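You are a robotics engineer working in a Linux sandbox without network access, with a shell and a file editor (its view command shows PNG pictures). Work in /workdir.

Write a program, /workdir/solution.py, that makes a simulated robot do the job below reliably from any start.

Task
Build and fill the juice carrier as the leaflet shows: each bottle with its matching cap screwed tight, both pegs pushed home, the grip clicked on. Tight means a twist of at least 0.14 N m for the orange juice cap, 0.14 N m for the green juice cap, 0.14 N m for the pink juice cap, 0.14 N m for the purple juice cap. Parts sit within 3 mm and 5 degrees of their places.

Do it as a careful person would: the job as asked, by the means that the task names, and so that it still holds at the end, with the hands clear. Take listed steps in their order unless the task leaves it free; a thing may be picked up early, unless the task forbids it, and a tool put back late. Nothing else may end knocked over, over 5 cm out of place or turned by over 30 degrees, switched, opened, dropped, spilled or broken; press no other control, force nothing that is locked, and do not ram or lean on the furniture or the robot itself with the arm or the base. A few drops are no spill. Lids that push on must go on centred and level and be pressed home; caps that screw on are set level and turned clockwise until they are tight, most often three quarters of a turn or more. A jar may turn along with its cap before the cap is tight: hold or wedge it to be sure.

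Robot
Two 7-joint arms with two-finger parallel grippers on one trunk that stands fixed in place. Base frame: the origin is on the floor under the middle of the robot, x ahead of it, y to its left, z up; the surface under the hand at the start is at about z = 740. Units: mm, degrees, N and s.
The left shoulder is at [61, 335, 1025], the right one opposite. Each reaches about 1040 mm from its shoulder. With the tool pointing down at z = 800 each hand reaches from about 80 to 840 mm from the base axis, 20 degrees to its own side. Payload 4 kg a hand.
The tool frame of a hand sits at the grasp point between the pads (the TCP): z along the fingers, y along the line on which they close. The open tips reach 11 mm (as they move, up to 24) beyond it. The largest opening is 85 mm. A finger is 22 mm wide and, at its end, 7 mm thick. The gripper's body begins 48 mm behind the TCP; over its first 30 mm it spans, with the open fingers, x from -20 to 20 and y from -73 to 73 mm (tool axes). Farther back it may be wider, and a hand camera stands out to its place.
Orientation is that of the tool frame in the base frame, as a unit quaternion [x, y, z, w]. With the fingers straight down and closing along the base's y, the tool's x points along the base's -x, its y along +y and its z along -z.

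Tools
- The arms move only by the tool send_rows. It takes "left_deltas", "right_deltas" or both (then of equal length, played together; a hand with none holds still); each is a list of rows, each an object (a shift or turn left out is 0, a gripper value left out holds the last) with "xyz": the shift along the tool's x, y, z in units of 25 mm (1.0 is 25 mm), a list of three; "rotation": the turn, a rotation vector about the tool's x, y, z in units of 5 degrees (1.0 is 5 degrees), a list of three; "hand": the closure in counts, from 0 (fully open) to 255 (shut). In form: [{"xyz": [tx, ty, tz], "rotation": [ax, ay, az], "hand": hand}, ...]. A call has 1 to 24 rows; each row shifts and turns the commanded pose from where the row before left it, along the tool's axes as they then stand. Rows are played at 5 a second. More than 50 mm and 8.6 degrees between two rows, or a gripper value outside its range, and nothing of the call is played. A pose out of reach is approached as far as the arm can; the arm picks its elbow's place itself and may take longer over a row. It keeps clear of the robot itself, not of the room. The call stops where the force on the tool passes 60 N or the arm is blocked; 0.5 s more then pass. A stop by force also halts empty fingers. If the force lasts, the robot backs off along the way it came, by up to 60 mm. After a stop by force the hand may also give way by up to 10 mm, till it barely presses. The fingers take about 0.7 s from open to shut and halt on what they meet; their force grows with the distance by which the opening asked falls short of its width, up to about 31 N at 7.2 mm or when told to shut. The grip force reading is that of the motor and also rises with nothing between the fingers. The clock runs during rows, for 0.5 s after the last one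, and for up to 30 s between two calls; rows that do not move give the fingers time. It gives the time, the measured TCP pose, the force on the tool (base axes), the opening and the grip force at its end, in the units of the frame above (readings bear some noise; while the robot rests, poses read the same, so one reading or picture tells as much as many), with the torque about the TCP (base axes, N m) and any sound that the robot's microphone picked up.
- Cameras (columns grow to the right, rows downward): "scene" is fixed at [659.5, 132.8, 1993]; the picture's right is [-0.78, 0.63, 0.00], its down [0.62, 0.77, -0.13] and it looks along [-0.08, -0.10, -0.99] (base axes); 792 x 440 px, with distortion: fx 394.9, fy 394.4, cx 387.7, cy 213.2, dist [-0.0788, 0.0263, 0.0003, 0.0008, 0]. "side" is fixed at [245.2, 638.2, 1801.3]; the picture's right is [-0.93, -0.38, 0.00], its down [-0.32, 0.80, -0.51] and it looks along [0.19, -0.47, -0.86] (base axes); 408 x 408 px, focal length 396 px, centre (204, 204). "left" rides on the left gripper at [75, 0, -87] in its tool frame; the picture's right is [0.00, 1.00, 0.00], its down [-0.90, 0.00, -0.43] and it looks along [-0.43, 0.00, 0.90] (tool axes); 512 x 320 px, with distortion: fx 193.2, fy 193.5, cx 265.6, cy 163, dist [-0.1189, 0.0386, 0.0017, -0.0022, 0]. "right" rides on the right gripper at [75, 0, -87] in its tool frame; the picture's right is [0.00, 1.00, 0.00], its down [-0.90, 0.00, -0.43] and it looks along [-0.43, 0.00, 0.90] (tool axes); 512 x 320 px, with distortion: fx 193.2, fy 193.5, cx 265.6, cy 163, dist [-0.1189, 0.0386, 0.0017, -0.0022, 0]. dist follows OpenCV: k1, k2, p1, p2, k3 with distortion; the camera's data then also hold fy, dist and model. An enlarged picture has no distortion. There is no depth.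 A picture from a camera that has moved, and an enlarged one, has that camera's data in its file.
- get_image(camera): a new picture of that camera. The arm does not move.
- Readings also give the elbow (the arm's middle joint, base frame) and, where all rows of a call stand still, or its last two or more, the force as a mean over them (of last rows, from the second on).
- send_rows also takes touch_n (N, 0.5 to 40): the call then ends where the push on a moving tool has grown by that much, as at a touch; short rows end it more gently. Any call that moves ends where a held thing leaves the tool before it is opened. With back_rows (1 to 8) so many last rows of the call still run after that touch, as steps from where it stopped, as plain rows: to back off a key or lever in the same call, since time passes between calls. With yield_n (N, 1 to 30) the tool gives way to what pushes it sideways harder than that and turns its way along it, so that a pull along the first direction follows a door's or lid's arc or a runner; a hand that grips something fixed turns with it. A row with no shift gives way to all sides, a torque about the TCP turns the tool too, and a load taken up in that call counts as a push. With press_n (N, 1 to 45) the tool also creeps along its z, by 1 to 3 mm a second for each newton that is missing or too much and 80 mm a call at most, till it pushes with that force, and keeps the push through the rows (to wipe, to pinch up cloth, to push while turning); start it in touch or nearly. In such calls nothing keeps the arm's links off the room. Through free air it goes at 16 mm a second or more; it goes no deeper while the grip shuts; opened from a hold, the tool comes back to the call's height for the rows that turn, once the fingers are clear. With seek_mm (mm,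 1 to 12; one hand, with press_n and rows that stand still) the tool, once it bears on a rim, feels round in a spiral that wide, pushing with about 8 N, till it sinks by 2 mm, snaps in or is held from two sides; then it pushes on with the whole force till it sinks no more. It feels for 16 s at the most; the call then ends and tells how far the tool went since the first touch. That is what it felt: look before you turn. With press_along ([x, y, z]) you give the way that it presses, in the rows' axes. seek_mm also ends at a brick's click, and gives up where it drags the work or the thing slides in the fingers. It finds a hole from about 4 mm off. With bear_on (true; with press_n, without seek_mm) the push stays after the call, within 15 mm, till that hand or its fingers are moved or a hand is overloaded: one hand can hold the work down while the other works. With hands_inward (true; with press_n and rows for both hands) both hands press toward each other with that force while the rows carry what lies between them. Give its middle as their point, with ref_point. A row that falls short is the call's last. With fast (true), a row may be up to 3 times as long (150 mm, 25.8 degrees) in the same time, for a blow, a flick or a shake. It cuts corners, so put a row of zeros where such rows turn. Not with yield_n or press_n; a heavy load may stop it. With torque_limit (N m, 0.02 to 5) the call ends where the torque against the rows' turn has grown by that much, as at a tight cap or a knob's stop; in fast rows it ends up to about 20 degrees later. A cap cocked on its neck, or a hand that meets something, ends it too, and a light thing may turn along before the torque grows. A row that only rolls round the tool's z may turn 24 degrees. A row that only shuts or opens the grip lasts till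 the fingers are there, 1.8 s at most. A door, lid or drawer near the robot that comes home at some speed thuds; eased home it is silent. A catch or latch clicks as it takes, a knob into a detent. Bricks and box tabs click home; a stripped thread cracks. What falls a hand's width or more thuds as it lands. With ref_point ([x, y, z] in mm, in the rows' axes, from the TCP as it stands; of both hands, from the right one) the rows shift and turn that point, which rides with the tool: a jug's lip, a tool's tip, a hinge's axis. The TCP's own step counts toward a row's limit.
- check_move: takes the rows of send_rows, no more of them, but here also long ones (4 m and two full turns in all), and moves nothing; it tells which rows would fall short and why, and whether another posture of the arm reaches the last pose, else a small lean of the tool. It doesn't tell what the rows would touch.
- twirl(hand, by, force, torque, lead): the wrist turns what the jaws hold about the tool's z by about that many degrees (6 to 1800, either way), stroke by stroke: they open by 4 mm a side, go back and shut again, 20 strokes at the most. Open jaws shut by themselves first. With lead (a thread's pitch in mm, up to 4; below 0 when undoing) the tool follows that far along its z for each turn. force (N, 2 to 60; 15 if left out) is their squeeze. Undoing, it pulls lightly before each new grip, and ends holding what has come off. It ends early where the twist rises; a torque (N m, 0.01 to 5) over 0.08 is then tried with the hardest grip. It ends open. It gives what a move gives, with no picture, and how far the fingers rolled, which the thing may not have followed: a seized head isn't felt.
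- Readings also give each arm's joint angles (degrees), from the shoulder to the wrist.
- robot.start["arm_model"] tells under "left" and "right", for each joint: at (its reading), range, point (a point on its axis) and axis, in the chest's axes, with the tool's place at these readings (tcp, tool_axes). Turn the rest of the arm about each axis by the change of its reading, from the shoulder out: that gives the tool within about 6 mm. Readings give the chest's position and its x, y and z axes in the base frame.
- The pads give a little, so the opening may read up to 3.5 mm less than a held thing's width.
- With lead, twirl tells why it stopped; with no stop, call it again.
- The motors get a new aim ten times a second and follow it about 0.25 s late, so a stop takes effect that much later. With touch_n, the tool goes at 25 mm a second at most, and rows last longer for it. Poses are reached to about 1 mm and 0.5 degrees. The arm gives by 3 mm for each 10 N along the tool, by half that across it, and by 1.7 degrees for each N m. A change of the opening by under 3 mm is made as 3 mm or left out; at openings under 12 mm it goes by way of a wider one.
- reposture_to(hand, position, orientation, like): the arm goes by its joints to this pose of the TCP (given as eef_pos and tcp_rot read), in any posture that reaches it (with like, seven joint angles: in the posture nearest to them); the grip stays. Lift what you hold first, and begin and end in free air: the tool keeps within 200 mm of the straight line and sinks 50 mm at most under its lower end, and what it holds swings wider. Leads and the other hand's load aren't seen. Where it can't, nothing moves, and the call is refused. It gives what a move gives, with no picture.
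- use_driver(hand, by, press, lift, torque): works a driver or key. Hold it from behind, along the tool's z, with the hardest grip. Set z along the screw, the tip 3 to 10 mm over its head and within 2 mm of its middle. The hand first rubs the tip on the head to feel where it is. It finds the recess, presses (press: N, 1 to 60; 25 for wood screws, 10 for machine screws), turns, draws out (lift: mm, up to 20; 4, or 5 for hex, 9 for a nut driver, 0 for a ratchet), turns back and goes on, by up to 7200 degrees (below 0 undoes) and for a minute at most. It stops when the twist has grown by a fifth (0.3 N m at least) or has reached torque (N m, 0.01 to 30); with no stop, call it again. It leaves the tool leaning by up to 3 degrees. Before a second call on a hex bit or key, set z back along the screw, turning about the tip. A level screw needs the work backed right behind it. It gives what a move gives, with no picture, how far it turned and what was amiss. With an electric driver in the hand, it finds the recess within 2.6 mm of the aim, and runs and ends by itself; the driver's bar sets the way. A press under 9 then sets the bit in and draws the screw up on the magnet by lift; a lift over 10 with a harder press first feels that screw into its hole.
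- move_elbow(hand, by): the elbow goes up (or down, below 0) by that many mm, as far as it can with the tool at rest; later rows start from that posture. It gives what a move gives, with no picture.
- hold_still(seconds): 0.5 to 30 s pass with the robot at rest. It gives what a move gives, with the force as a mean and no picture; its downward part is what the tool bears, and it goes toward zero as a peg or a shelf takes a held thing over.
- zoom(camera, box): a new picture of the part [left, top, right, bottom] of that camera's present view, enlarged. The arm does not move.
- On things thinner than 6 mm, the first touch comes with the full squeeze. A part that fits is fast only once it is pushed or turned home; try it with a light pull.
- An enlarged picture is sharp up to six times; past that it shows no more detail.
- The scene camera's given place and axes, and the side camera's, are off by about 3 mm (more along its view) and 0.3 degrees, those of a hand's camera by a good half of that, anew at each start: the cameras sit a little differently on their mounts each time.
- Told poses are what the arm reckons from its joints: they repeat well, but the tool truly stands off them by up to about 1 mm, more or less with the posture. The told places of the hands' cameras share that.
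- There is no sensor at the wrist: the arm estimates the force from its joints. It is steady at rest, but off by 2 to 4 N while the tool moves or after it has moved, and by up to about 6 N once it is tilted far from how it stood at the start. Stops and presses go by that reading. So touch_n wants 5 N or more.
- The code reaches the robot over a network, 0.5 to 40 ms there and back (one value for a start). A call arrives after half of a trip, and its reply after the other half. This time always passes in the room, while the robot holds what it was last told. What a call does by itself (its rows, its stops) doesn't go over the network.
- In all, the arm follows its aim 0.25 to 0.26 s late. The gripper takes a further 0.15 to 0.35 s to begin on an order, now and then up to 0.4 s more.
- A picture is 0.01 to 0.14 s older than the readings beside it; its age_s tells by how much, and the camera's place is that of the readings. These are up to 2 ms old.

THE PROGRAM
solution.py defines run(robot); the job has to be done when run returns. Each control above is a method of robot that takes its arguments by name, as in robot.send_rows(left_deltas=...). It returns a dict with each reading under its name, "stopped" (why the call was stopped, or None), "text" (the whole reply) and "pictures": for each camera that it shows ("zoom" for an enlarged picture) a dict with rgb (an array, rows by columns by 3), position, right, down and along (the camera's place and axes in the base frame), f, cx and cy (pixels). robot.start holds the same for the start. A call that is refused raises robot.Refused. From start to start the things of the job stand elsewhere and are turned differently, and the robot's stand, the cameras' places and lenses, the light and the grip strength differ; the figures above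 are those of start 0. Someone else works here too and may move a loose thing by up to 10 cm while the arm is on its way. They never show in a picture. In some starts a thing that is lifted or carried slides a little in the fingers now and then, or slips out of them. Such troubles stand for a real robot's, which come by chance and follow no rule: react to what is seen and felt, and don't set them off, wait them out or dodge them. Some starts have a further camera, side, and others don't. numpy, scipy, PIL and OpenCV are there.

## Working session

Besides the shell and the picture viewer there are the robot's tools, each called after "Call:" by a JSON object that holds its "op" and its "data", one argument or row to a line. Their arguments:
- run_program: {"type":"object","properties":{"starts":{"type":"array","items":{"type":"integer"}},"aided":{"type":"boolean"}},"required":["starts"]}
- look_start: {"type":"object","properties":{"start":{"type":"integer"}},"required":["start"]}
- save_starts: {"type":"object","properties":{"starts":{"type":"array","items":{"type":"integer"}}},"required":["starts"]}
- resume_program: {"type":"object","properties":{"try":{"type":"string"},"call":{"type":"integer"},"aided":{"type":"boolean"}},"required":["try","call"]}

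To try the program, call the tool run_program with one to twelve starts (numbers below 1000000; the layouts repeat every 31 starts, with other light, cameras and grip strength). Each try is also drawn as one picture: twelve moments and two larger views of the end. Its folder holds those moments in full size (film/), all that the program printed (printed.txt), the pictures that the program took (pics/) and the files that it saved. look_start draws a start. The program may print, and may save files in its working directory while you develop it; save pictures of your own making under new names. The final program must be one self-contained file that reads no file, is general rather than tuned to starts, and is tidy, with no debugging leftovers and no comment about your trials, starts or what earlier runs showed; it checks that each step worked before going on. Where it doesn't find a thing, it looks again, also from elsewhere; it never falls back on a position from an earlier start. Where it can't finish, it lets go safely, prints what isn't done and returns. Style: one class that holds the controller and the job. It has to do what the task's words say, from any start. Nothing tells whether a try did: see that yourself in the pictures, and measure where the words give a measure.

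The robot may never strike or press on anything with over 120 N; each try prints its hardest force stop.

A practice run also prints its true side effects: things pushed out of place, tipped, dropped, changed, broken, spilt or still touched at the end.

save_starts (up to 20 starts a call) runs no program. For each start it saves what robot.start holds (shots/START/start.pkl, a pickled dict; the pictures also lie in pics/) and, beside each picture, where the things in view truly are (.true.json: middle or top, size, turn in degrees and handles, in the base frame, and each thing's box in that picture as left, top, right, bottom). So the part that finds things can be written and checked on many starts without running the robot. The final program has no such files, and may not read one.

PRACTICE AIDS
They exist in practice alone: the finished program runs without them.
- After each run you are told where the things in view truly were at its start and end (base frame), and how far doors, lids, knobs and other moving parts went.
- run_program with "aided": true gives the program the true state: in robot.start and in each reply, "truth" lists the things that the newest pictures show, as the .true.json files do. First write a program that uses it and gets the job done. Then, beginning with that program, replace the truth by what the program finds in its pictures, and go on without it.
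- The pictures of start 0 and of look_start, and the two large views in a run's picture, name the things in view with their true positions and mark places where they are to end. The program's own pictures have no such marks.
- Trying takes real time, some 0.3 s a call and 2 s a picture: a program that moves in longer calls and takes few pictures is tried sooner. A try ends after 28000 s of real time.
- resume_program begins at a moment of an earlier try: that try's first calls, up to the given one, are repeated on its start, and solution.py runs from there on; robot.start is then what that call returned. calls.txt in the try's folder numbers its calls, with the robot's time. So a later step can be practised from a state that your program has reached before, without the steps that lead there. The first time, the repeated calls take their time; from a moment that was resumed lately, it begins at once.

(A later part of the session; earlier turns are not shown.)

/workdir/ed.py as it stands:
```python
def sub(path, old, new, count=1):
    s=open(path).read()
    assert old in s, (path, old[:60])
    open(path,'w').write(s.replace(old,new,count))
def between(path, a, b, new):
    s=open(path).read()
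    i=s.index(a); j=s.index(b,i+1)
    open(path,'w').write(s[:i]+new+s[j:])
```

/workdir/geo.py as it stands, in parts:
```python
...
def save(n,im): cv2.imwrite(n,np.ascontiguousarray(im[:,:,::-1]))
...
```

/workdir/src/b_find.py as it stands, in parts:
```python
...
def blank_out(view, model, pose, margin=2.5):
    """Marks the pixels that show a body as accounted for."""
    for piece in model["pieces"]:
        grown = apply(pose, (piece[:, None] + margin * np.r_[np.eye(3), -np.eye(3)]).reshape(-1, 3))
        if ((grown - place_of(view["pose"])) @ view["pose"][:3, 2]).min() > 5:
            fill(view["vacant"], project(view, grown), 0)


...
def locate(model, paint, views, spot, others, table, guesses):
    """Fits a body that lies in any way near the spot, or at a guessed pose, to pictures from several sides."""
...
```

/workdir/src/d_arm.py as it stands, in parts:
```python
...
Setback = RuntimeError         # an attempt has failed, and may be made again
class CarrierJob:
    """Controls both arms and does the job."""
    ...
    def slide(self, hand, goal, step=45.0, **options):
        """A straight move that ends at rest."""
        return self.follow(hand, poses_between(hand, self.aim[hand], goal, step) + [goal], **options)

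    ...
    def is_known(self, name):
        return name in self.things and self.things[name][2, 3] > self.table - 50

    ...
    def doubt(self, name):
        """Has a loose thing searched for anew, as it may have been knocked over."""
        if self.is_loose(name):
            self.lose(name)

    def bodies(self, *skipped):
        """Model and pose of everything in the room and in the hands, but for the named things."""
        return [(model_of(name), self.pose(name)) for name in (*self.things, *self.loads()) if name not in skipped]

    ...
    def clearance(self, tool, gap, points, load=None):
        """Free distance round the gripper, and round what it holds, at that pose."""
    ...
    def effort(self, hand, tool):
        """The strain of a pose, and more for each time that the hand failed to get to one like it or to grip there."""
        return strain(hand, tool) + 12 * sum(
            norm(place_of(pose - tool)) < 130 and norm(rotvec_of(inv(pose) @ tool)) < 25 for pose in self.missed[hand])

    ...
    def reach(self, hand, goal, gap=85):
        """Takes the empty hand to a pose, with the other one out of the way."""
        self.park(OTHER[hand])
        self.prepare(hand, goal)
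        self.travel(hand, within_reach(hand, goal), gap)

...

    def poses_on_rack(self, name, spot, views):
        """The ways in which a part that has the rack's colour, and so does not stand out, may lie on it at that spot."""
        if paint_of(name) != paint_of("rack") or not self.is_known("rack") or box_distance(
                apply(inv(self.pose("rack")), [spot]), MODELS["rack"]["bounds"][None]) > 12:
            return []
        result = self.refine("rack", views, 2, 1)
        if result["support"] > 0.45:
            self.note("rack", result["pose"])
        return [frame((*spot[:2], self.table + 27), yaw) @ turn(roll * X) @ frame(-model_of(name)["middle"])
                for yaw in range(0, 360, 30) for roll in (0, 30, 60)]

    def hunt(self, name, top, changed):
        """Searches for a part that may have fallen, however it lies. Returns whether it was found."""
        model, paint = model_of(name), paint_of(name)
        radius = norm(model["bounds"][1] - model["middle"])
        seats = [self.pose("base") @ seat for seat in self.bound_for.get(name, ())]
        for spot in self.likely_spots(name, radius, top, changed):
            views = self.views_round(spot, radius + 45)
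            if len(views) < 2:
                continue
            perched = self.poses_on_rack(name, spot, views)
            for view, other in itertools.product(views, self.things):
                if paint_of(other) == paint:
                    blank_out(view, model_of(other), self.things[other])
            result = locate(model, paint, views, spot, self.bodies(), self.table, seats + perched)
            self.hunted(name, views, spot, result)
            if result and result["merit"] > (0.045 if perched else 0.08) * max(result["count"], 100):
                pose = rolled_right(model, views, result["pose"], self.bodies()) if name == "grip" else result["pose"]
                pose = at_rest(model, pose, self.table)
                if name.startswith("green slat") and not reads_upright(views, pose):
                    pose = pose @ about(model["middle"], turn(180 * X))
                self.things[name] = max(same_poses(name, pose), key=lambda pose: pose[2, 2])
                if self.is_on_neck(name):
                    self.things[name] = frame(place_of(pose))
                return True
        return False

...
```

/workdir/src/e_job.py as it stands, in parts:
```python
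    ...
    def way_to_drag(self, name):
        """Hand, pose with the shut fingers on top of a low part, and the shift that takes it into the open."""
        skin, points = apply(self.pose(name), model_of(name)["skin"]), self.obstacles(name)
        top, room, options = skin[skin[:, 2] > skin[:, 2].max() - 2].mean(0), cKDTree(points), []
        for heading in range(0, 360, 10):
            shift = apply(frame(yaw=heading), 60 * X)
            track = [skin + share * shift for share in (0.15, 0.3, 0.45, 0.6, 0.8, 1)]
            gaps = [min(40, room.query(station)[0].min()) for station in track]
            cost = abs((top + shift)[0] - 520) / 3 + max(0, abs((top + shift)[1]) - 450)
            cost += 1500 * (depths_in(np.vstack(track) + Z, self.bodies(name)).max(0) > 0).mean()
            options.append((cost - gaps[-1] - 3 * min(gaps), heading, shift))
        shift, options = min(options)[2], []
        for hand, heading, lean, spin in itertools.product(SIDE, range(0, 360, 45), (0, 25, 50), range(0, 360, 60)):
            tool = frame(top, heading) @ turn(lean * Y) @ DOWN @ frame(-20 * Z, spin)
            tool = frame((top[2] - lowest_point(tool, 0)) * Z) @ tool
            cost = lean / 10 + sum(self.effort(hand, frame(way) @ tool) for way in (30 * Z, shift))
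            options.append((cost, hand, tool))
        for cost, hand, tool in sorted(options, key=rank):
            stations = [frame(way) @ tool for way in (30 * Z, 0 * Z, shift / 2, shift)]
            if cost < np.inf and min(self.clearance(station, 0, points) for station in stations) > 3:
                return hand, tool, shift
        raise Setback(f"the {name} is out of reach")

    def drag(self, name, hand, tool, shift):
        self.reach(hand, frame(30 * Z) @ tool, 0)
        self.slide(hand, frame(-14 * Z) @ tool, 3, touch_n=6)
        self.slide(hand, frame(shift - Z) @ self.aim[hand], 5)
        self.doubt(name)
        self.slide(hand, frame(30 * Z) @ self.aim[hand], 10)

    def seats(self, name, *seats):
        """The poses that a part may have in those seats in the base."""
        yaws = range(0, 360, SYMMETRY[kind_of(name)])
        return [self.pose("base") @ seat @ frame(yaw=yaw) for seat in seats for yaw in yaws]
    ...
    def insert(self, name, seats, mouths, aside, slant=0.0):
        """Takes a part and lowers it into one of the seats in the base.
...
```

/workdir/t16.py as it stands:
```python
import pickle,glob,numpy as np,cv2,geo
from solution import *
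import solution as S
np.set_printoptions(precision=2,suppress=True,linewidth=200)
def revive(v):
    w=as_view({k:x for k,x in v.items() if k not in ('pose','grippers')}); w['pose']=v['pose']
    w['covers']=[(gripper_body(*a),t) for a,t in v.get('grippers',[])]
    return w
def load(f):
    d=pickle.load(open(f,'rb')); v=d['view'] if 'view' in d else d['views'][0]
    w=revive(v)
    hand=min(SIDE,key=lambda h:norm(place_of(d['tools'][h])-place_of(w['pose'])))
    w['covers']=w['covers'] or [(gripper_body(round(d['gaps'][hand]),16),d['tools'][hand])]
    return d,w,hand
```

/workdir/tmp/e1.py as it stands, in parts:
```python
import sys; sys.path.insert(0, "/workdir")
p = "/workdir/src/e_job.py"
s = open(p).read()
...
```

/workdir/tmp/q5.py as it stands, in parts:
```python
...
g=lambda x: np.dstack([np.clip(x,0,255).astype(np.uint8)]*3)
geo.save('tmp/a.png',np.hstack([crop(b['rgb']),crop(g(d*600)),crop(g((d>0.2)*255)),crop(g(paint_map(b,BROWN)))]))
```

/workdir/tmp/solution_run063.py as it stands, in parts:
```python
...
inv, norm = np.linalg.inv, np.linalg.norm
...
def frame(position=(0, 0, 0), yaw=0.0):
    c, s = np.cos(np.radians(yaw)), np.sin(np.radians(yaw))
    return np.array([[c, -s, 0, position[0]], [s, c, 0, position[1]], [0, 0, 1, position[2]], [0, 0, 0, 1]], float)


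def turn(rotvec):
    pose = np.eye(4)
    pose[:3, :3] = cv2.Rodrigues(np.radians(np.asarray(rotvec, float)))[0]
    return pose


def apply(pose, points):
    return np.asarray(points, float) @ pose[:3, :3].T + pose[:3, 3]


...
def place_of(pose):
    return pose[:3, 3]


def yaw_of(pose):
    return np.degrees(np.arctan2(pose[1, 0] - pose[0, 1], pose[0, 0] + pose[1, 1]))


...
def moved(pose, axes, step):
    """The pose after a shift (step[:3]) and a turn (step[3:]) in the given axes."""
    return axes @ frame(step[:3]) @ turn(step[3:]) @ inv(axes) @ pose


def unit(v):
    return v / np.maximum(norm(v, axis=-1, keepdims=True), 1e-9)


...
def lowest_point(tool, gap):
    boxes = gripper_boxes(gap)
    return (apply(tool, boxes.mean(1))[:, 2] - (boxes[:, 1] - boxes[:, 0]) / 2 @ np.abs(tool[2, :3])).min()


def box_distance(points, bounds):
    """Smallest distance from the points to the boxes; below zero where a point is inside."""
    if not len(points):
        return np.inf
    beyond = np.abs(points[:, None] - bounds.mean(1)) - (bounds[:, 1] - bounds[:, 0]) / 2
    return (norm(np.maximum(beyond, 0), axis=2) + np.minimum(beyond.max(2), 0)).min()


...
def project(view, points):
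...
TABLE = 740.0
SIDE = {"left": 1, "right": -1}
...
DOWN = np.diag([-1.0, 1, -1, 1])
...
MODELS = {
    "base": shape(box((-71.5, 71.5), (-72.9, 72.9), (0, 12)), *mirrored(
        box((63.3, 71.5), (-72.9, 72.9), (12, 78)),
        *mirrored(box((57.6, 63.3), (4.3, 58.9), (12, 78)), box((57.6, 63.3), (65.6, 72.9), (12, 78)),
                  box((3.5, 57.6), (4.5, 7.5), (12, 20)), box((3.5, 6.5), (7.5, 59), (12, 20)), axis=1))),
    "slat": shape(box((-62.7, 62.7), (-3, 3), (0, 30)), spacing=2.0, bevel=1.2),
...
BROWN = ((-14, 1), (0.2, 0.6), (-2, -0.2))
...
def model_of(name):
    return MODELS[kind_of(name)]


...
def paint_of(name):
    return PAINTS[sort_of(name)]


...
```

```bash
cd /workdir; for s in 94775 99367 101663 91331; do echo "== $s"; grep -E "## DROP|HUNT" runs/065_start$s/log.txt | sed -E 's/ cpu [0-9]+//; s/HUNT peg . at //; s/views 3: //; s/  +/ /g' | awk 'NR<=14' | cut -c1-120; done
```

```text
== 94775
## DROP 1 [-11. -70. 58.] clock 527.2
 f070 [650. 191. 760.] sup 0.45/255 col 0.26 mid [659. 186.8 760.1] up [0. 0.77 0.64]
 f072 [636. 191. 780.] sup 0.58/241 col 0.29 mid [624.2 193.5 761.4] up [-0.03 0.3 0.95]
 f075 [650. 191. 760.] sup 0.42/237 col 0.27 mid [658. 196. 761.7] up [0.11 0.59 0.8 ]
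 f077 [636. 191. 780.] sup 0.44/272 col 0.30 mid [618.8 179.4 760. ] up [0.03 0.93 0.36]
 f080 [650. 191. 760.] sup 0.48/283 col 0.35 mid [639.1 215. 767. ] up [0.02 0.99 0.14]
 f082 [636. 191. 780.] sup 0.47/305 col 0.29 mid [631.1 195.6 763.2] up [-0. 0.64 0.77]
 f085 [650. 191. 760.] sup 0.54/301 col 0.30 mid [655. 196.8 767.6] up [-0.03 0.97 0.23]
 f087 [636. 191. 780.] sup 0.43/249 col 0.28 mid [635.3 187. 758.6] up [0.13 0.05 0.99]
 f090 [650. 191. 760.] sup 0.43/260 col 0.29 mid [637.3 200.6 762.1] up [0.03 0.71 0.7 ]
 f092 [636. 191. 780.] sup 0.49/251 col 0.30 mid [636.1 188.8 761.8] up [-0.04 1. 0.03]
 f095 [650. 191. 760.] sup 0.41/307 col 0.30 mid [640. 198.9 765. ] up [-0.03 0.01 1. ]
 f097 [636. 191. 780.] sup 0.45/229 col 0.29 mid [635.3 188.3 758.2] up [ 0.1 -0.04 0.99]
== 99367
## DROP 1 [ 1. 18. 64.] clock 519.2
 f069 [703. 43. 760.] sup 0.84/350 col 0.98 mid [697.3 53.4 748.1] up [-0. 1. -0.03]
## DROP 2 [ 22. -40. 53.] clock 569.8
 f073 [672. 169. 760.] sup 0.73/353 col 0.30 mid [674.2 170.1 773. ] up [-0.46 0.43 0.78]
## DROP 3 [ 3. 4. 63.] clock 665.2
 f079 [771. 163. 760.] sup 0.53/252 col 0.26 mid [761.8 161.5 775.5] up [-0.01 0.79 0.61]
 f081 [713. 185. 780.] sup 0.45/245 col 0.30 mid [672.9 177. 765. ] up [ 0.03 -0.9 0.44]
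 f083 [692. 161. 760.] sup 0.43/231 col 0.30 mid [693.3 159.5 763.4] up [-0.01 -0.08 1. ]
 f085 [622. 175. 760.] sup 0.52/322 col 0.29 mid [625.5 175.9 768.2] up [-0. 0.84 0.54]
 f088 [771. 163. 760.] sup 0.54/234 col 0.20 mid [761.2 160.3 770.3] up [0.04 0.81 0.58]
 f090 [713. 185. 780.] sup 0.46/261 col 0.30 mid [707.8 184.6 762.3] up [-0.02 0.41 0.91]
 f092 [692. 161. 760.] sup 0.55/292 col 0.27 mid [695.8 159.5 768.3] up [0.04 0.74 0.67]
 f094 [622. 175. 760.] sup 0.45/237 col 0.29 mid [615. 177.6 764.8] up [-0.01 0.89 0.45]
 f097 [771. 163. 760.] sup 0.56/152 col 0.17 mid [762.8 160. 763.5] up [0.12 0.43 0.9 ]
== 101663
## DROP 1 [-23. 19. 53.] clock 513.8
 f070 [699. 290. 760.] sup 0.65/227 col 0.28 mid [704.3 284.9 760.1] up [-0.03 -0.05 1. ]
 f074 [698. 291. 760.] sup 0.79/236 col 0.30 mid [706.3 285.1 759.5] up [ 0. -0.04 1. ]
 f078 [694. 292. 760.] sup 0.50/311 col 0.30 mid [695.1 291.3 768.4] up [-0.02 0.92 0.39]
 f080 [705. 285. 780.] sup 0.78/231 col 0.30 mid [707.2 284.2 759.6] up [ 0. -0.05 1. ]
 f084 [609. 254. 760.] sup 0.59/309 col 0.30 mid [596.3 256.8 765.9] up [-0.01 -0.96 -0.29]
 f086 [708. 286. 780.] sup 0.45/240 col 0.28 mid [696. 282.1 759.9] up [-0.05 0.92 0.39]
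 f088 [674. 279. 760.] sup 0.56/225 col 0.28 mid [661. 279.2 761.8] up [-0.02 -0.05 1. ]
 f090 [738. 275. 760.] sup 0.48/207 col 0.22 mid [737.9 287.9 770.5] up [-0.07 -0.03 1. ]
 f093 [609. 254. 760.] sup 0.46/257 col 0.25 mid [604.3 253.8 763.5] up [0.03 0.8 0.6 ]
 f095 [708. 286. 780.] sup 0.51/229 col 0.29 mid [704.4 286.8 760.6] up [-0.07 -0.08 0.99]
 f097 [674. 278. 760.] sup 0.42/231 col 0.30 mid [650.6 308.2 764.5] up [ 0.57 0.82 -0.03]
 f099 [738. 275. 760.] sup 0.47/196 col 0.28 mid [739.8 289.5 768.9] up [0.04 0.03 1. ]
 f102 [609. 254. 760.] sup 0.40/321 col 0.26 mid [602.4 251.6 764.8] up [0.02 0.92 0.39]
== 91331
## DROP 1 [-23. 9. 51.] clock 536.7
 f070 [585. 197. 760.] sup 0.48/227 col 0.30 mid [579.1 200.2 759.8] up [0.63 0.42 0.65]
 f072 [590. 198. 780.] sup 0.49/306 col 0.30 mid [554.3 172.1 763.4] up [0.02 0.7 0.72]
 f075 [585. 197. 760.] sup 0.43/246 col 0.23 mid [570.1 200.2 762.6] up [0.01 0.24 0.97]
 f077 [590. 198. 780.] sup 0.39/335 col 0.34 mid [594.6 198.4 773. ] up [-0.61 0.76 0.22]
 f080 [585. 197. 760.] sup 0.54/264 col 0.28 mid [567.2 181.4 759.9] up [ 0.01 -0.08 1. ]
 f082 [590. 198. 780.] sup 0.40/235 col 0.28 mid [588. 204.4 765.5] up [-0.17 0.85 0.5 ]
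 f085 [585. 197. 760.] sup 0.41/279 col 0.29 mid [578.4 194.4 762.9] up [0.4 0.92 0.02]
 f087 [590. 198. 780.] sup 0.40/247 col 0.30 mid [559.1 171.5 762.1] up [-0.01 0.99 -0.12]
 f090 [585. 197. 760.] sup 0.50/191 col 0.30 mid [577.6 196.1 763.1] up [ 0.74 -0.65 0.16]
 f092 [590. 198. 780.] sup 0.74/269 col 0.30 mid [594.8 199.6 776.2] up [-0.78 -0.62 -0.02]
## DROP 2 [ 23. -27. 68.] clock 1242.2
 f098 [557. 143. 760.] sup 0.67/275 col 0.42 mid [553.7 149.3 773.9] up [-0.54 0.73 0.43]
## DROP 3 [ 30. -131. 67.] clock 1338.5
```

```bash
cd /workdir && python3 - <<'EOF'
import glob,cv2,numpy as np,pickle
from t16 import *
ims=[]
for s,P in (('97071',(630,131,765)),('91331',(557,184,765)),('94775',(642,187,771)),('99367',(741,209,771)),('101663',(725,270,760))):
    P=np.array(P,float)
    for f in sorted(glob.glob(f'runs/065_start{s}/f*_hunt_*.jpg'))[::-1]:
        d=pickle.load(open(f[:f.index('_hunt_')]+'.pkl','rb'))
        if norm((d['spot']-P)[:2])<25: break
    row=[]
    for v in d['views']:
        v=revive(v); u=project(v,P); k=v['f']/norm(P-place_of(v['pose'])); z=2.6/k
        o=cv2.warpAffine(v['rgb'],np.array([[z,0,100-z*u[0]],[0,z,100-z*u[1]]]),(200,200),flags=cv2.INTER_CUBIC); o=np.clip(o*1.6,0,255).astype(np.uint8); row.append(o)
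    cv2.putText(row[0],s,(2,14),0,0.5,(255,255,0),1); ims.append(np.vstack(row))
    print(s,f.split('/')[-1],apply(inv(d['things']['rack']),P).round())
geo.save('tmp/a.png',np.hstack(ims))
EOF
```

```text
97071 f115_hunt_peg_1.jpg [ -7. -87.  24.]
91331 f126_hunt_peg_1.jpg [-17. -17.  23.]
94775 f097_hunt_peg_1.jpg [ -9. -53.  31.]
99367 f069_hunt_peg_1.jpg [-21.  23.  31.]
101663 f104_hunt_peg_1.jpg [42. 24. 20.]
```

View /workdir/tmp/a.png

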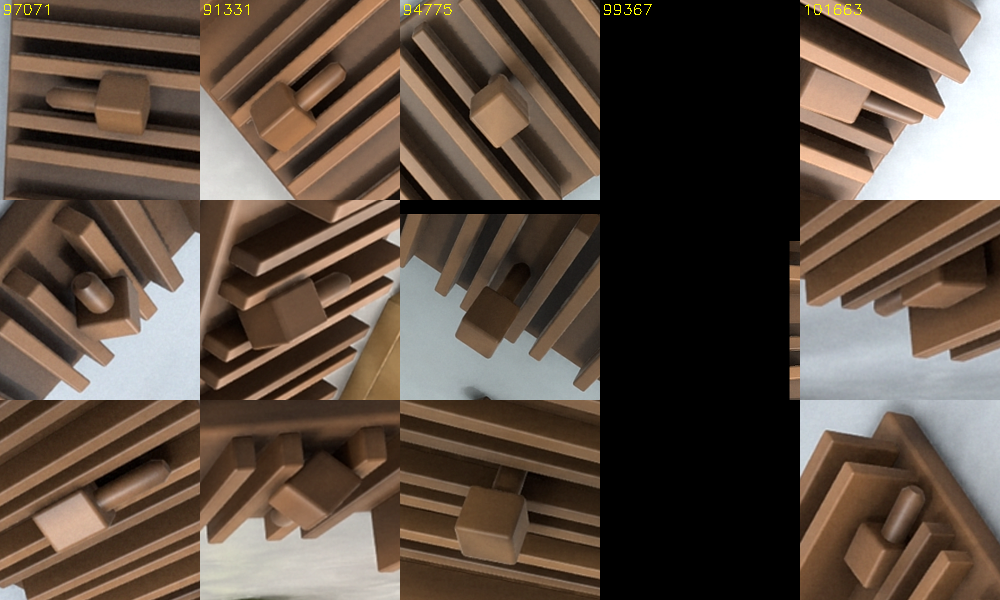

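```bash
cd /workdir && tail -42 runs/065_start91331/log.txt | grep -vE '^  File|^    [ ~a-z]|^Traceback|^$' | sed -E 's/  +/ /g' | cut -c1-150 | tail -12; for s in 91331 97071; do grep -E "HUNT" runs/065_start$s/log.txt | tail -6 | sed -E 's/.*sup/sup/; s/ cpu.*//; s/  +/ /g'; done; python3 - <<'EOF'
from t16 import *
for s in ('99367','101663','91331','97071'):
    F=sorted(glob.glob(f'runs/065_start{s}/f*_hunt_*.jpg')); last=None
    for f in F:
        r=pickle.load(open(f[:f.index('_hunt_')]+'.pkl','rb'))['things']['rack']
        if last is None or norm(place_of(r-last))>2.5: print(s,f.split('/')[-1][:4],place_of(r).round(1),round(yaw_of(r),1),end='; '); last=r
    print()
EOF
```

```text
 f123 HUNT peg 1 at [552. 183. 760.] views 3: sup 0.63/323 col 0.30 mid [556.9 182.2 766. ] up [0. 0.74 0.67] cpu 549
 f121 top(2): lel 0.47 bab 0.84 rar 0.63 puc 1.08 pic 0.95 orc 0.82 grc 1.01 pub 0.56 pib 0.88 orb 0.65 grb 0.83 pe2 0.78 grg 0.83 ?lel 0.47
 [645] stopped in row 13 (left hand): TOUCH; the commanded pose now lies on the row's line, as fa [] 
!! peg 1 RuntimeError('there was no room to grip the peg 1')
== drawing back call 647 clock 1821.5 real 1903 cpu 552
== peg 1 call 648 clock 1824.2 real 1905 cpu 552
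 f125 hunt3 rack: sup 0.37/1540 col 0.95 at [576.9 171.8 741.8] -78.3 d [-0.2 0.6 -0.2] [-0. 0. 0.7]
 f126 HUNT peg 1 at [552. 187. 760.] views 3: sup 0.65/259 col 0.30 mid [557. 183.6 765.4] up [-0.01 0.68 0.74] cpu 583
 f124 top(6): lel 0.47 bab 0.85 rar 0.60 puc 1.08 pic 0.95 orc 0.82 grc 1.01 pub 0.56 pib 0.88 orb 0.65 grb 0.82 pe2 0.78 grg 0.82 ?lel 0.47
 [663] stopped in row 12 (left hand): TOUCH; the commanded pose now lies on the row's line, as fa [] 
!! peg 1 RuntimeError('there was no room to grip the peg 1')
== drawing back call 665 clock 1890.5 real 1977 cpu 587
sup 0.62/306 col 0.30 mid [556.5 181.6 767.2] up [-0. 0.69 0.73]
sup 0.66/307 col 0.30 mid [556.8 180.2 765.3] up [-0. 0.71 0.7 ]
sup 0.69/296 col 0.31 mid [556.6 178.4 765.8] up [-0.03 0.72 0.69]
sup 0.78/285 col 0.30 mid [557.1 179.5 764.9] up [0. 0.72 0.69]
sup 0.63/323 col 0.30 mid [556.9 182.2 766. ] up [0. 0.74 0.67]
sup 0.65/259 col 0.30 mid [557. 183.6 765.4] up [-0.01 0.68 0.74]
sup 0.68/321 col 0.27 mid [628.1 124.5 765.8] up [-0.02 0.58 0.82]
sup 0.69/284 col 0.30 mid [629.2 124.2 765.8] up [-0.01 0.68 0.73]
sup 0.69/315 col 0.29 mid [629.3 125.5 765.7] up [-0.01 -0.74 0.67]
sup 0.72/312 col 0.29 mid [629.1 131.5 765.5] up [0.01 0.66 0.76]
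sup 0.71/254 col 0.26 mid [628.9 132. 765.5] up [-0.02 0.76 0.65]
sup 0.67/339 col 0.28 mid [629.5 132.5 765.7] up [-0.01 0.69 0.73]
99367 f069 [718.1 187.9 739.9] -90.4; 99367 f073 [718.3 183.  741.4] -90.1; 99367 f079 [726.3 184.  741.4] -89.1; 99367 f085 [721.8 181.8 741.7] -89.1; 99367 f097 [721.4 184.3 741.2] -89.0; 99367 f106 [721.4 187.1 740.1] -89.1; 99367 f115 [726.4 183.2 741.3] -89.0; 99367 f121 [721.5 181.9 741.5] -89.1; 
101663 f070 [677.5 306.6 741.1] -71.0; 101663 f078 [680.1 301.1 741.1] -71.1; 101663 f084 [689.5 304.  739.4] -72.6; 101663 f095 [690.9 301.9 740.9] -72.8; 
91331 f070 [576.1 170.6 740.1] -79.3; 
97071 f073 [717.3 117.6 741.2] -92.7; 97071 f078 [712.9 111.9 741.2] -92.2; 97071 f082 [716.4 112.  741. ] -92.3; 97071 f103 [716.4 108.8 741.4] -92.3; 97071 f109 [716.  116.2 741.4] -93.8; 
```

```bash
cd /workdir && python3 - <<'EOF'
from ed import *
p='src/d_arm.py'
between(p,'''    def poses_on_rack(''','''    def hunt(''','''    def poses_on_rack(self, name, spot):
        """Ways in which a part that has the rack's colour, and so does not stand out, may lie on it near that spot."""
        if paint_of(name) != paint_of("rack") or not self.is_known("rack") or box_distance(
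                apply(inv(self.pose("rack")), [spot]), MODELS["rack"]["bounds"][None]) > 12:
            return []
        poses = [frame((*spot[:2], self.table + 27), yaw) @ turn(pitch * Y) @ turn(roll * X)
                 for yaw in range(0, 360, 30) for pitch in (0, -25, -50) for roll in (0, 45)]
        return [moved(pose, pose, self.rng.normal(0, (4, 4, 3, 12, 6, 8))) @ frame(-model_of(name)["middle"])
                for pose in poses]

''')
sub(p,"self.poses_on_rack(name, spot, views)","self.poses_on_rack(name, spot)")
p='src/e_job.py'
sub(p,'"""Hand, pose with the shut fingers on top of a low part, and the shift that takes it into the open."""','"""Hand, pose with the shut fingers behind or on top of a low part, and the shift that takes it into the open."""')
between(p,'''        shift, options = min(options)[2], []
''','''        self.doubt(name)
        self.slide(hand, frame(30 * Z)''','''        shift, options = min(options)[2], []
        behind = top - unit(shift) * (14 + ((top - skin[skin[:, 2] > top[2] - 6]) @ unit(shift)).max())
        strokes = (0, behind - 2 * Z, 1.15 * shift + 2 * Z), (8, top, shift - Z)
        for (cost, start, stroke), hand, heading, lean, spin in itertools.product(
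                strokes, SIDE, range(0, 360, 45), (0, 25, 50), range(0, 360, 60)):
            tool = frame(start, heading) @ turn(lean * Y) @ DOWN @ frame(-20 * Z, spin)
            tool = frame((start[2] - lowest_point(tool, 0)) * Z) @ tool
            cost += lean / 10 + sum(self.effort(hand, frame(way) @ tool) for way in (30 * Z, stroke))
            options.append((cost, hand, tool, stroke))
        for cost, hand, tool, stroke in sorted(options, key=rank):
            stations = [frame(way) @ tool for way in (30 * Z, 0 * Z, stroke / 2, stroke)]
            if cost < np.inf and min(self.clearance(station, 0, points) for station in stations) > 2.5:
                return hand, tool, stroke
        raise Setback(f"the {name} is out of reach")

    def drag(self, name, hand, tool, stroke):
        """Lowers the shut fingers from that pose till they touch, then makes the stroke: first its rise or fall."""
        self.reach(hand, frame(30 * Z) @ tool, 0)
        self.slide(hand, frame(-14 * Z) @ tool, 3, touch_n=6)
        for way in (stroke * Z, stroke * (X + Y)):
            self.slide(hand, frame(way) @ self.aim[hand], 5)
''')
EOF
sed -n '/def follow/,/def set_gap/p' src/d_arm.py | head -60; ./build.sh dev.py z6.py; cat > tmp/q7.py <<'EOF'
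import os,sys; sys.path.insert(0,'/workdir')
os.environ['OMP_NUM_THREADS']='1'; os.environ['OPENBLAS_NUM_THREADS']='1'
from t16 import *
import time
cv2.setNumThreads(0)
from multiprocessing import Pool
m=MODELS['peg']
def one(a):
    s,f,true=a
    d=pickle.load(open(f'runs/065_start{s}/f{f:03d}.pkl','rb')); views=[revive(v) for v in d['views']]; t=time.time()
    for v in views: blank_out(v,MODELS['rack'],d['things']['rack'])
    job=CarrierJob.__new__(CarrierJob); job.things=d['things']; job.held={}; job.table=TABLE; job.rng=np.random.default_rng(f)
    r=locate(m,BROWN,views,d['spot'],job.bodies(),TABLE,job.poses_on_rack('peg 1',d['spot']))
    return f"{s} {f} {time.time()-t:.0f}s "+(f"{r['support']:.2f}/{r['count']} M {r['merit']/r['count']:.3f} err {norm(apply(r['pose'],m['middle'])-true):.0f} {r['pose'][:3,0].round(1)}" if r else '')
with Pool(2) as p:
    for s in p.imap(one,[(94775,f,(642,187,771)) for f in (70,72,75,77,80,82)]+[(91331,f,(594.8,199.6,776.2)) for f in (70,72,75,77,80,82)]): print(s,flush=True)
EOF
timeout 550 python3 tmp/q7.py
```

```text
    def follow(self, hand, poses, gap=None, **options):
        """Moves through the poses. Returns whether the hand got to the last one."""
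        start = self.aim[hand]
        for first in range(0, len(poses), 24):
            part = poses[first:first + 24]
            rows = rows_along(self.aim[hand], part)
            if gap is not None:
                rows[0]["hand"] = closure(gap)
            reply = self.call("send_rows", **{f"{hand}_deltas": rows}, **options)
            self.aim[hand] = part[-1]
            ended = reply["stopped"] or (first + 24 < len(poses) and "out of reach" in reply["text"])
            if ended:
                self.reset_aim(hand)
            self.check_hold(hand)
            if ended:
                return False
        error = inv(self.aim[hand]) @ self.tool(hand)
        if norm(place_of(error)) > 4 or norm(rotvec_of(error)) > 2:
            self.reset_aim(hand)
            return False
        if not options:
            self.track_aim(hand, norm(place_of(self.aim[hand] - start)))
        return True

    def check_hold(self, hand):
        if self.held[hand] and self.gap(hand) < self.grip_gap[hand] - 3:
            name = self.held[hand][0]
            self.lose(name)
            raise Setback(f"the {name} slipped out of the fingers")

    def slide(self, hand, goal, step=45.0, **options):
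        """A straight move that ends at rest."""
        return self.follow(hand, poses_between(hand, self.aim[hand], goal, step) + [goal], **options)

    def slide_both(self, goals, step):
        rows = {f"{hand}_deltas": rows_along(self.aim[hand], poses_between(hand, self.aim[hand], goals[hand], step))
                for hand in SIDE}
        count = max(map(len, rows.values()))
        reply = self.call("send_rows", **{key: some + [{}] * (count - len(some)) for key, some in rows.items()})
        self.aim.update({hand: self.tool(hand) for hand in SIDE} if reply["stopped"] else goals)
        return not reply["stopped"]

    def set_gap(self, hand, gap):
ok 0.6
94775 70 52s 0.72/298 M 0.106 err 1 [0. 0. 1.]
94775 72 50s 0.71/330 M 0.087 err 1 [0. 0. 1.]
94775 75 54s 0.75/312 M 0.091 err 1 [-0. -0.  1.]
94775 77 50s 0.46/256 M 0.002 err 32 [-0.1  1.  -0.1]
94775 80 55s 0.74/301 M 0.093 err 1 [-0. -0.  1.]
94775 82 53s 0.75/279 M 0.090 err 1 [0. 0. 1.]
91331 70 51s 0.49/236 M 0.011 err 14 [-0.8 -0.2  0.5]
91331 72 53s 0.50/241 M 0.014 err 14 [-0.8 -0.3  0.5]
91331 75 55s 0.44/246 M -0.004 err 14 [-0.7 -0.2  0.7]
91331 77 55s 0.44/236 M -0.005 err 20 [ 0.5 -0.8  0.3]
91331 80 51s 0.52/296 M 0.019 err 28 [ 0.2 -1.   0. ]
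91331 82 52s 0.46/232 M 0.002 err 14 [-0.6 -0.4  0.7]
```

```bash
cd /workdir && ls runs/065_start99367 | grep -E "^f0(7[0-9])" | tr '\n' ' '; python3 - <<'EOF'
from t16 import *
import os
ims=[]
fs=[f for f in sorted(glob.glob('runs/065_start99367/f07*top*'))]
print(fs)
EOF
sed -n 64,72p src/dev.py
```

```text
f070.pkl f070_peg_1.jpg f071_top.jpg f072.pkl f072_rack.jpg f073.pkl f073_hunt_peg_1.jpg f074.pkl f074_peg_1.jpg f075.pkl f075_peg_1.jpg f076.pkl f076_peg_1.jpg f077_top.jpg f078.pkl f078_rack.jpg f079.pkl f079_hunt_peg_1.jpg ['runs/065_start99367/f071_top.jpg', 'runs/065_start99367/f077_top.jpg']
    def overview(self):
        c = self.ncalls
        v = super().overview()
        self.n += 1
        cv2.imwrite(f"f{self.n:03d}_top.jpg", v["rgb"][:, :, ::-1])
        if not os.path.exists("top.pkl") and not self.built: pickle.dump({"view": slim(v), "truth": getattr(self, "truth", [])}, open("top.pkl", "wb"))
        self.finds = [f"  f{self.n:03d} top({self.ncalls - c}):"]
        return v
```

```bash
cd /workdir && cat final.sh build.sh && wc -l src/*
```

```text
## context 9
Final file ran 19-30 (12/12), 044: 7/8 (3110 OOM-killed, 8 in parallel at 560 MB each). Memory cut to 230 MB. verify.py = check sheet, near.py, mem.py.
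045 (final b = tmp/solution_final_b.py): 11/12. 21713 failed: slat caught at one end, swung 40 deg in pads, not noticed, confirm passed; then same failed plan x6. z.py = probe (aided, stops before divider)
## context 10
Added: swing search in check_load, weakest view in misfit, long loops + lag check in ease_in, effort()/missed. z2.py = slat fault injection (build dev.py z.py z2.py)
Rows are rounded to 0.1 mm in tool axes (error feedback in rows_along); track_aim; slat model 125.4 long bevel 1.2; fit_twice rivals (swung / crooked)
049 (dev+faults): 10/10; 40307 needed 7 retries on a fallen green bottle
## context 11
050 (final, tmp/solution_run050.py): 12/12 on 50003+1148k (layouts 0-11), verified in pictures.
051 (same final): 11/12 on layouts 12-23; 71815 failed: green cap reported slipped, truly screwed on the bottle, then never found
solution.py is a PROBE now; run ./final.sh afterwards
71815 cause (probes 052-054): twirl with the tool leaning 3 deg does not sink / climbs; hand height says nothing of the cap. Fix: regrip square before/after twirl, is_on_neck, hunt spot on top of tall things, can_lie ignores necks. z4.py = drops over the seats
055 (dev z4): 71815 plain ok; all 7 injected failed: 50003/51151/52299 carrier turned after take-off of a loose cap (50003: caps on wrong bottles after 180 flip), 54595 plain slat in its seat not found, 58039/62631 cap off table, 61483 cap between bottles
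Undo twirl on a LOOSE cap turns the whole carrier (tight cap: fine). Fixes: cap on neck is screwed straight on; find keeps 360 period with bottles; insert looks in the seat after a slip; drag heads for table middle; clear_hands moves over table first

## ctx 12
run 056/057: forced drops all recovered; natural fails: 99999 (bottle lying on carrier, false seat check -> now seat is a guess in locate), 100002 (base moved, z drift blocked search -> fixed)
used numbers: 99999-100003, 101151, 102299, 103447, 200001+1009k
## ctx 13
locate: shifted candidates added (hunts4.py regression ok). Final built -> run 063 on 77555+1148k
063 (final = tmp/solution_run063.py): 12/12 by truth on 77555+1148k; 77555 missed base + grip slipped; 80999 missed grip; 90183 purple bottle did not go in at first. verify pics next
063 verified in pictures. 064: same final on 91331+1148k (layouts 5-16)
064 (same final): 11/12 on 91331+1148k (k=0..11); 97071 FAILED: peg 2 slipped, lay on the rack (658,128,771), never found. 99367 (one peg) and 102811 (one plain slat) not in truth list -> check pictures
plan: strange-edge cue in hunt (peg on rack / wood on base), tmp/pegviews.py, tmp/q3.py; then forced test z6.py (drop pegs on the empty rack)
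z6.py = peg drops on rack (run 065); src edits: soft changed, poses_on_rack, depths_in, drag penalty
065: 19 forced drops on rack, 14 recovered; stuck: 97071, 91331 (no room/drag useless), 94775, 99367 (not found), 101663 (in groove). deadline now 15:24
#!/bin/bash
# final.sh: joins the sources into the finished solution.py
cd /workdir/src && { cat a_core.py b_find.py c_parts.py d_arm.py e_job.py | grep -vE '^\s*self\.(seen|found|hunted)\('; printf '\n\ndef run(robot):\n    CarrierJob(robot).run()\n'; } > ../solution.py && cd .. && python3 lint.py
#!/bin/bash
# build.sh [tail files]: joins the sources into solution.py
cd /workdir/src && cat a_core.py $(ls b_*.py 2>/dev/null) c_parts.py d_arm.py e_job.py "$@" > ../solution.py && cd .. && python3 -c "
import time; t=time.time(); import solution; print('ok', round(time.time()-t,1))"
   366 src/a_core.py
   266 src/b_find.py
   198 src/c_parts.py
   664 src/d_arm.py
   175 src/dev.py
   770 src/e_job.py
    66 src/x.py
    36 src/x_dropper.txt
     5 src/y.py
    25 src/z.py
    33 src/z2.py
    29 src/z3.py
    58 src/z4.py
    11 src/z5.py
    45 src/z6.py
  2747 total
```

```bash
cd /workdir && diff -r tmp/src_ctx13a src | head -300; ls tmp | head -80
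```

```text
diff -r tmp/src_ctx13a/b_find.py src/b_find.py
184a185,195
> def depths_in(points, bodies):
>     """How far each point is inside the bodies (below zero: outside): in their bare pieces, and in the other ones."""
>     depths = np.full((2, len(points)), -np.inf)
>     for model, pose in bodies:
>         local = apply(inv(pose), points)
>         for k, planes in enumerate(model["planes"]):
>             row = depths[int(k not in model["bare"])]
>             np.maximum(row, -(local @ planes[:, :3].T + planes[:, 3]).max(1), out=row)
>     return depths
> 
> 
188,193c199,200
<     depths, necks = [points[:, 2] - table], []
<     for body, place in others:
<         local = apply(inv(place), points)
<         for k, planes in enumerate(body["planes"]):
<             (necks if k in body["bare"] else depths).append((local @ planes[:, :3].T + planes[:, 3]).max(1))
<     return np.min(depths + necks) < 6 and depths[0].min() > -4 and (np.min(depths, 0) < -2).mean() < 0.06
---
>     (necks, solids), under = depths_in(points, others), table - points[:, 2]
>     return np.max([necks, solids, under]) > -6 and under.max() < 4 and (np.maximum(solids, under) > 2).mean() < 0.06
205,207c212,214
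<     def refined(pose):
<         for shift in (2.5, 1):
<             result = fit(model, pose, views, [shift] * 3 + [min(8, 90 * shift / radius)] * 3,
---
>     def refined(pose, *rough):
>         for shift in (*rough, 2.5, 1):
>             result = fit(model, pose, views, [shift] * 3 + [min(5.5 + shift, 90 * shift / radius)] * 3,
217a225
>     results += [refined(pose, 7) for pose in guesses]
219a228,230
>     along = radius / 3 * np.eye(3)[np.ptp(model["bounds"], axis=0).argmax()]
>     results += [refined(first @ frame(side * along) @ about(model["middle"], turn(angle * Y)), 6)
>                 for side in (-1, 1) for angle in (0, 180)]
diff -r tmp/src_ctx13a/d_arm.py src/d_arm.py
530c530
<         changed = self.last_tones is not None and norm(view["tones"] - self.last_tones, axis=2) > 0.2
---
>         changed = self.last_tones is not None and (norm(view["tones"] - self.last_tones, axis=2) / 0.09 - 1).clip(0, 1)
558a559,568
>     def poses_on_rack(self, name, spot):
>         """Ways in which a part that has the rack's colour, and so does not stand out, may lie on it near that spot."""
>         if paint_of(name) != paint_of("rack") or not self.is_known("rack") or box_distance(
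>                 apply(inv(self.pose("rack")), [spot]), MODELS["rack"]["bounds"][None]) > 12:
>             return []
>         poses = [frame((*spot[:2], self.table + 27), yaw) @ turn(pitch * Y) @ turn(roll * X)
>                  for yaw in range(0, 360, 30) for pitch in (0, -25, -50) for roll in (0, 45)]
>         return [moved(pose, pose, self.rng.normal(0, (4, 4, 3, 12, 6, 8))) @ frame(-model_of(name)["middle"])
>                 for pose in poses]
> 
565a576,578
>             if len(views) < 2:
>                 continue
>             perched = self.poses_on_rack(name, spot)
569c582
<             result = len(views) > 1 and locate(model, paint, views, spot, self.bodies(), self.table, seats)
---
>             result = locate(model, paint, views, spot, self.bodies(), self.table, seats + perched)
571c584
<             if result and result["merit"] > 0.08 * max(result["count"], 100):
---
>             if result and result["merit"] > (0.045 if perched else 0.08) * max(result["count"], 100):
diff -r tmp/src_ctx13a/e_job.py src/e_job.py
92c92
<         """Hand, pose with the shut fingers on top of a low part, and the shift that takes it into the open."""
---
>         """Hand, pose with the shut fingers behind or on top of a low part, and the shift that takes it into the open."""
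95c95
<         for heading in range(0, 360, 20):
---
>         for heading in range(0, 360, 10):
97c97,98
<             gaps = [min(40, room.query(skin + share * shift)[0].min()) for share in (0, 0.15, 0.3, 0.6, 1)]
---
>             track = [skin + share * shift for share in (0.15, 0.3, 0.45, 0.6, 0.8, 1)]
>             gaps = [min(40, room.query(station)[0].min()) for station in track]
99c100,101
<             options.append((cost - gaps[-1] - 3 * min(gaps[1:]), heading, shift))
---
>             cost += 1500 * (depths_in(np.vstack(track) + Z, self.bodies(name)).max(0) > 0).mean()
>             options.append((cost - gaps[-1] - 3 * min(gaps), heading, shift))
101,109c103,114
<         for hand, heading, lean, spin in itertools.product(SIDE, range(0, 360, 45), (0, 25, 50), range(0, 360, 60)):
<             tool = frame(top, heading) @ turn(lean * Y) @ DOWN @ frame(-20 * Z, spin)
<             tool = frame((top[2] - lowest_point(tool, 0)) * Z) @ tool
<             cost = lean / 10 + sum(self.effort(hand, frame(way) @ tool) for way in (30 * Z, shift))
<             options.append((cost, hand, tool))
<         for cost, hand, tool in sorted(options, key=rank):
<             stations = [frame(way) @ tool for way in (30 * Z, 0 * Z, shift / 2, shift)]
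<             if cost < np.inf and min(self.clearance(station, 0, points) for station in stations) > 3:
<                 return hand, tool, shift
---
>         behind = top - unit(shift) * (14 + ((top - skin[skin[:, 2] > top[2] - 6]) @ unit(shift)).max())
>         strokes = (0, behind - 2 * Z, 1.15 * shift + 2 * Z), (8, top, shift - Z)
>         for (cost, start, stroke), hand, heading, lean, spin in itertools.product(
>                 strokes, SIDE, range(0, 360, 45), (0, 25, 50), range(0, 360, 60)):
>             tool = frame(start, heading) @ turn(lean * Y) @ DOWN @ frame(-20 * Z, spin)
>             tool = frame((start[2] - lowest_point(tool, 0)) * Z) @ tool
>             cost += lean / 10 + sum(self.effort(hand, frame(way) @ tool) for way in (30 * Z, stroke))
>             options.append((cost, hand, tool, stroke))
>         for cost, hand, tool, stroke in sorted(options, key=rank):
>             stations = [frame(way) @ tool for way in (30 * Z, 0 * Z, stroke / 2, stroke)]
>             if cost < np.inf and min(self.clearance(station, 0, points) for station in stations) > 2.5:
>                 return hand, tool, stroke
112c117,118
<     def drag(self, name, hand, tool, shift):
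---
>     def drag(self, name, hand, tool, stroke):
>         """Lowers the shut fingers from that pose till they touch, then makes the stroke: first its rise or fall."""
115c121,122
<         self.slide(hand, frame(shift - Z) @ self.aim[hand], 5)
---
>         for way in (stroke * Z, stroke * (X + Y)):
>             self.slide(hand, frame(way) @ self.aim[hand], 5)
Only in src: z6.py
a.png
b.png
b1.py
b2.py
cols.pkl
d1.txt
d2.txt
d5.txt
det.pkl
e1.py
e_new.py
g.jpg
gripposes.pkl
h4.txt
hp.png
hp1.png
layouts.pkl
layouts_all.pkl
m0.png
m1.png
m2.py
m_new.txt
m_old.txt
mem_solution.pkl
mem_solution_final_a.pkl
near.png
new5.txt
old5.txt
pegviews.py
q.py
q1.py
q2.py
q3.py
q3lib.py
q4.py
q5.py
q6.py
q7.py
r1.py
solution_ctx12a.py
solution_final_a.py
solution_final_b.py
solution_run050.py
solution_run063.py
src_ctx10
src_ctx10b
src_ctx11a
src_ctx11b
src_ctx12a
src_ctx13a
src_ctx3
src_ctx4
src_ctx5
src_ctx6
src_ctx7
src_ctx8
src_ctx9
sup.py
t.py
t22.png
v.jpg
v.png
v1.jpg
verify0.png
verify1.png
verify2.png
```

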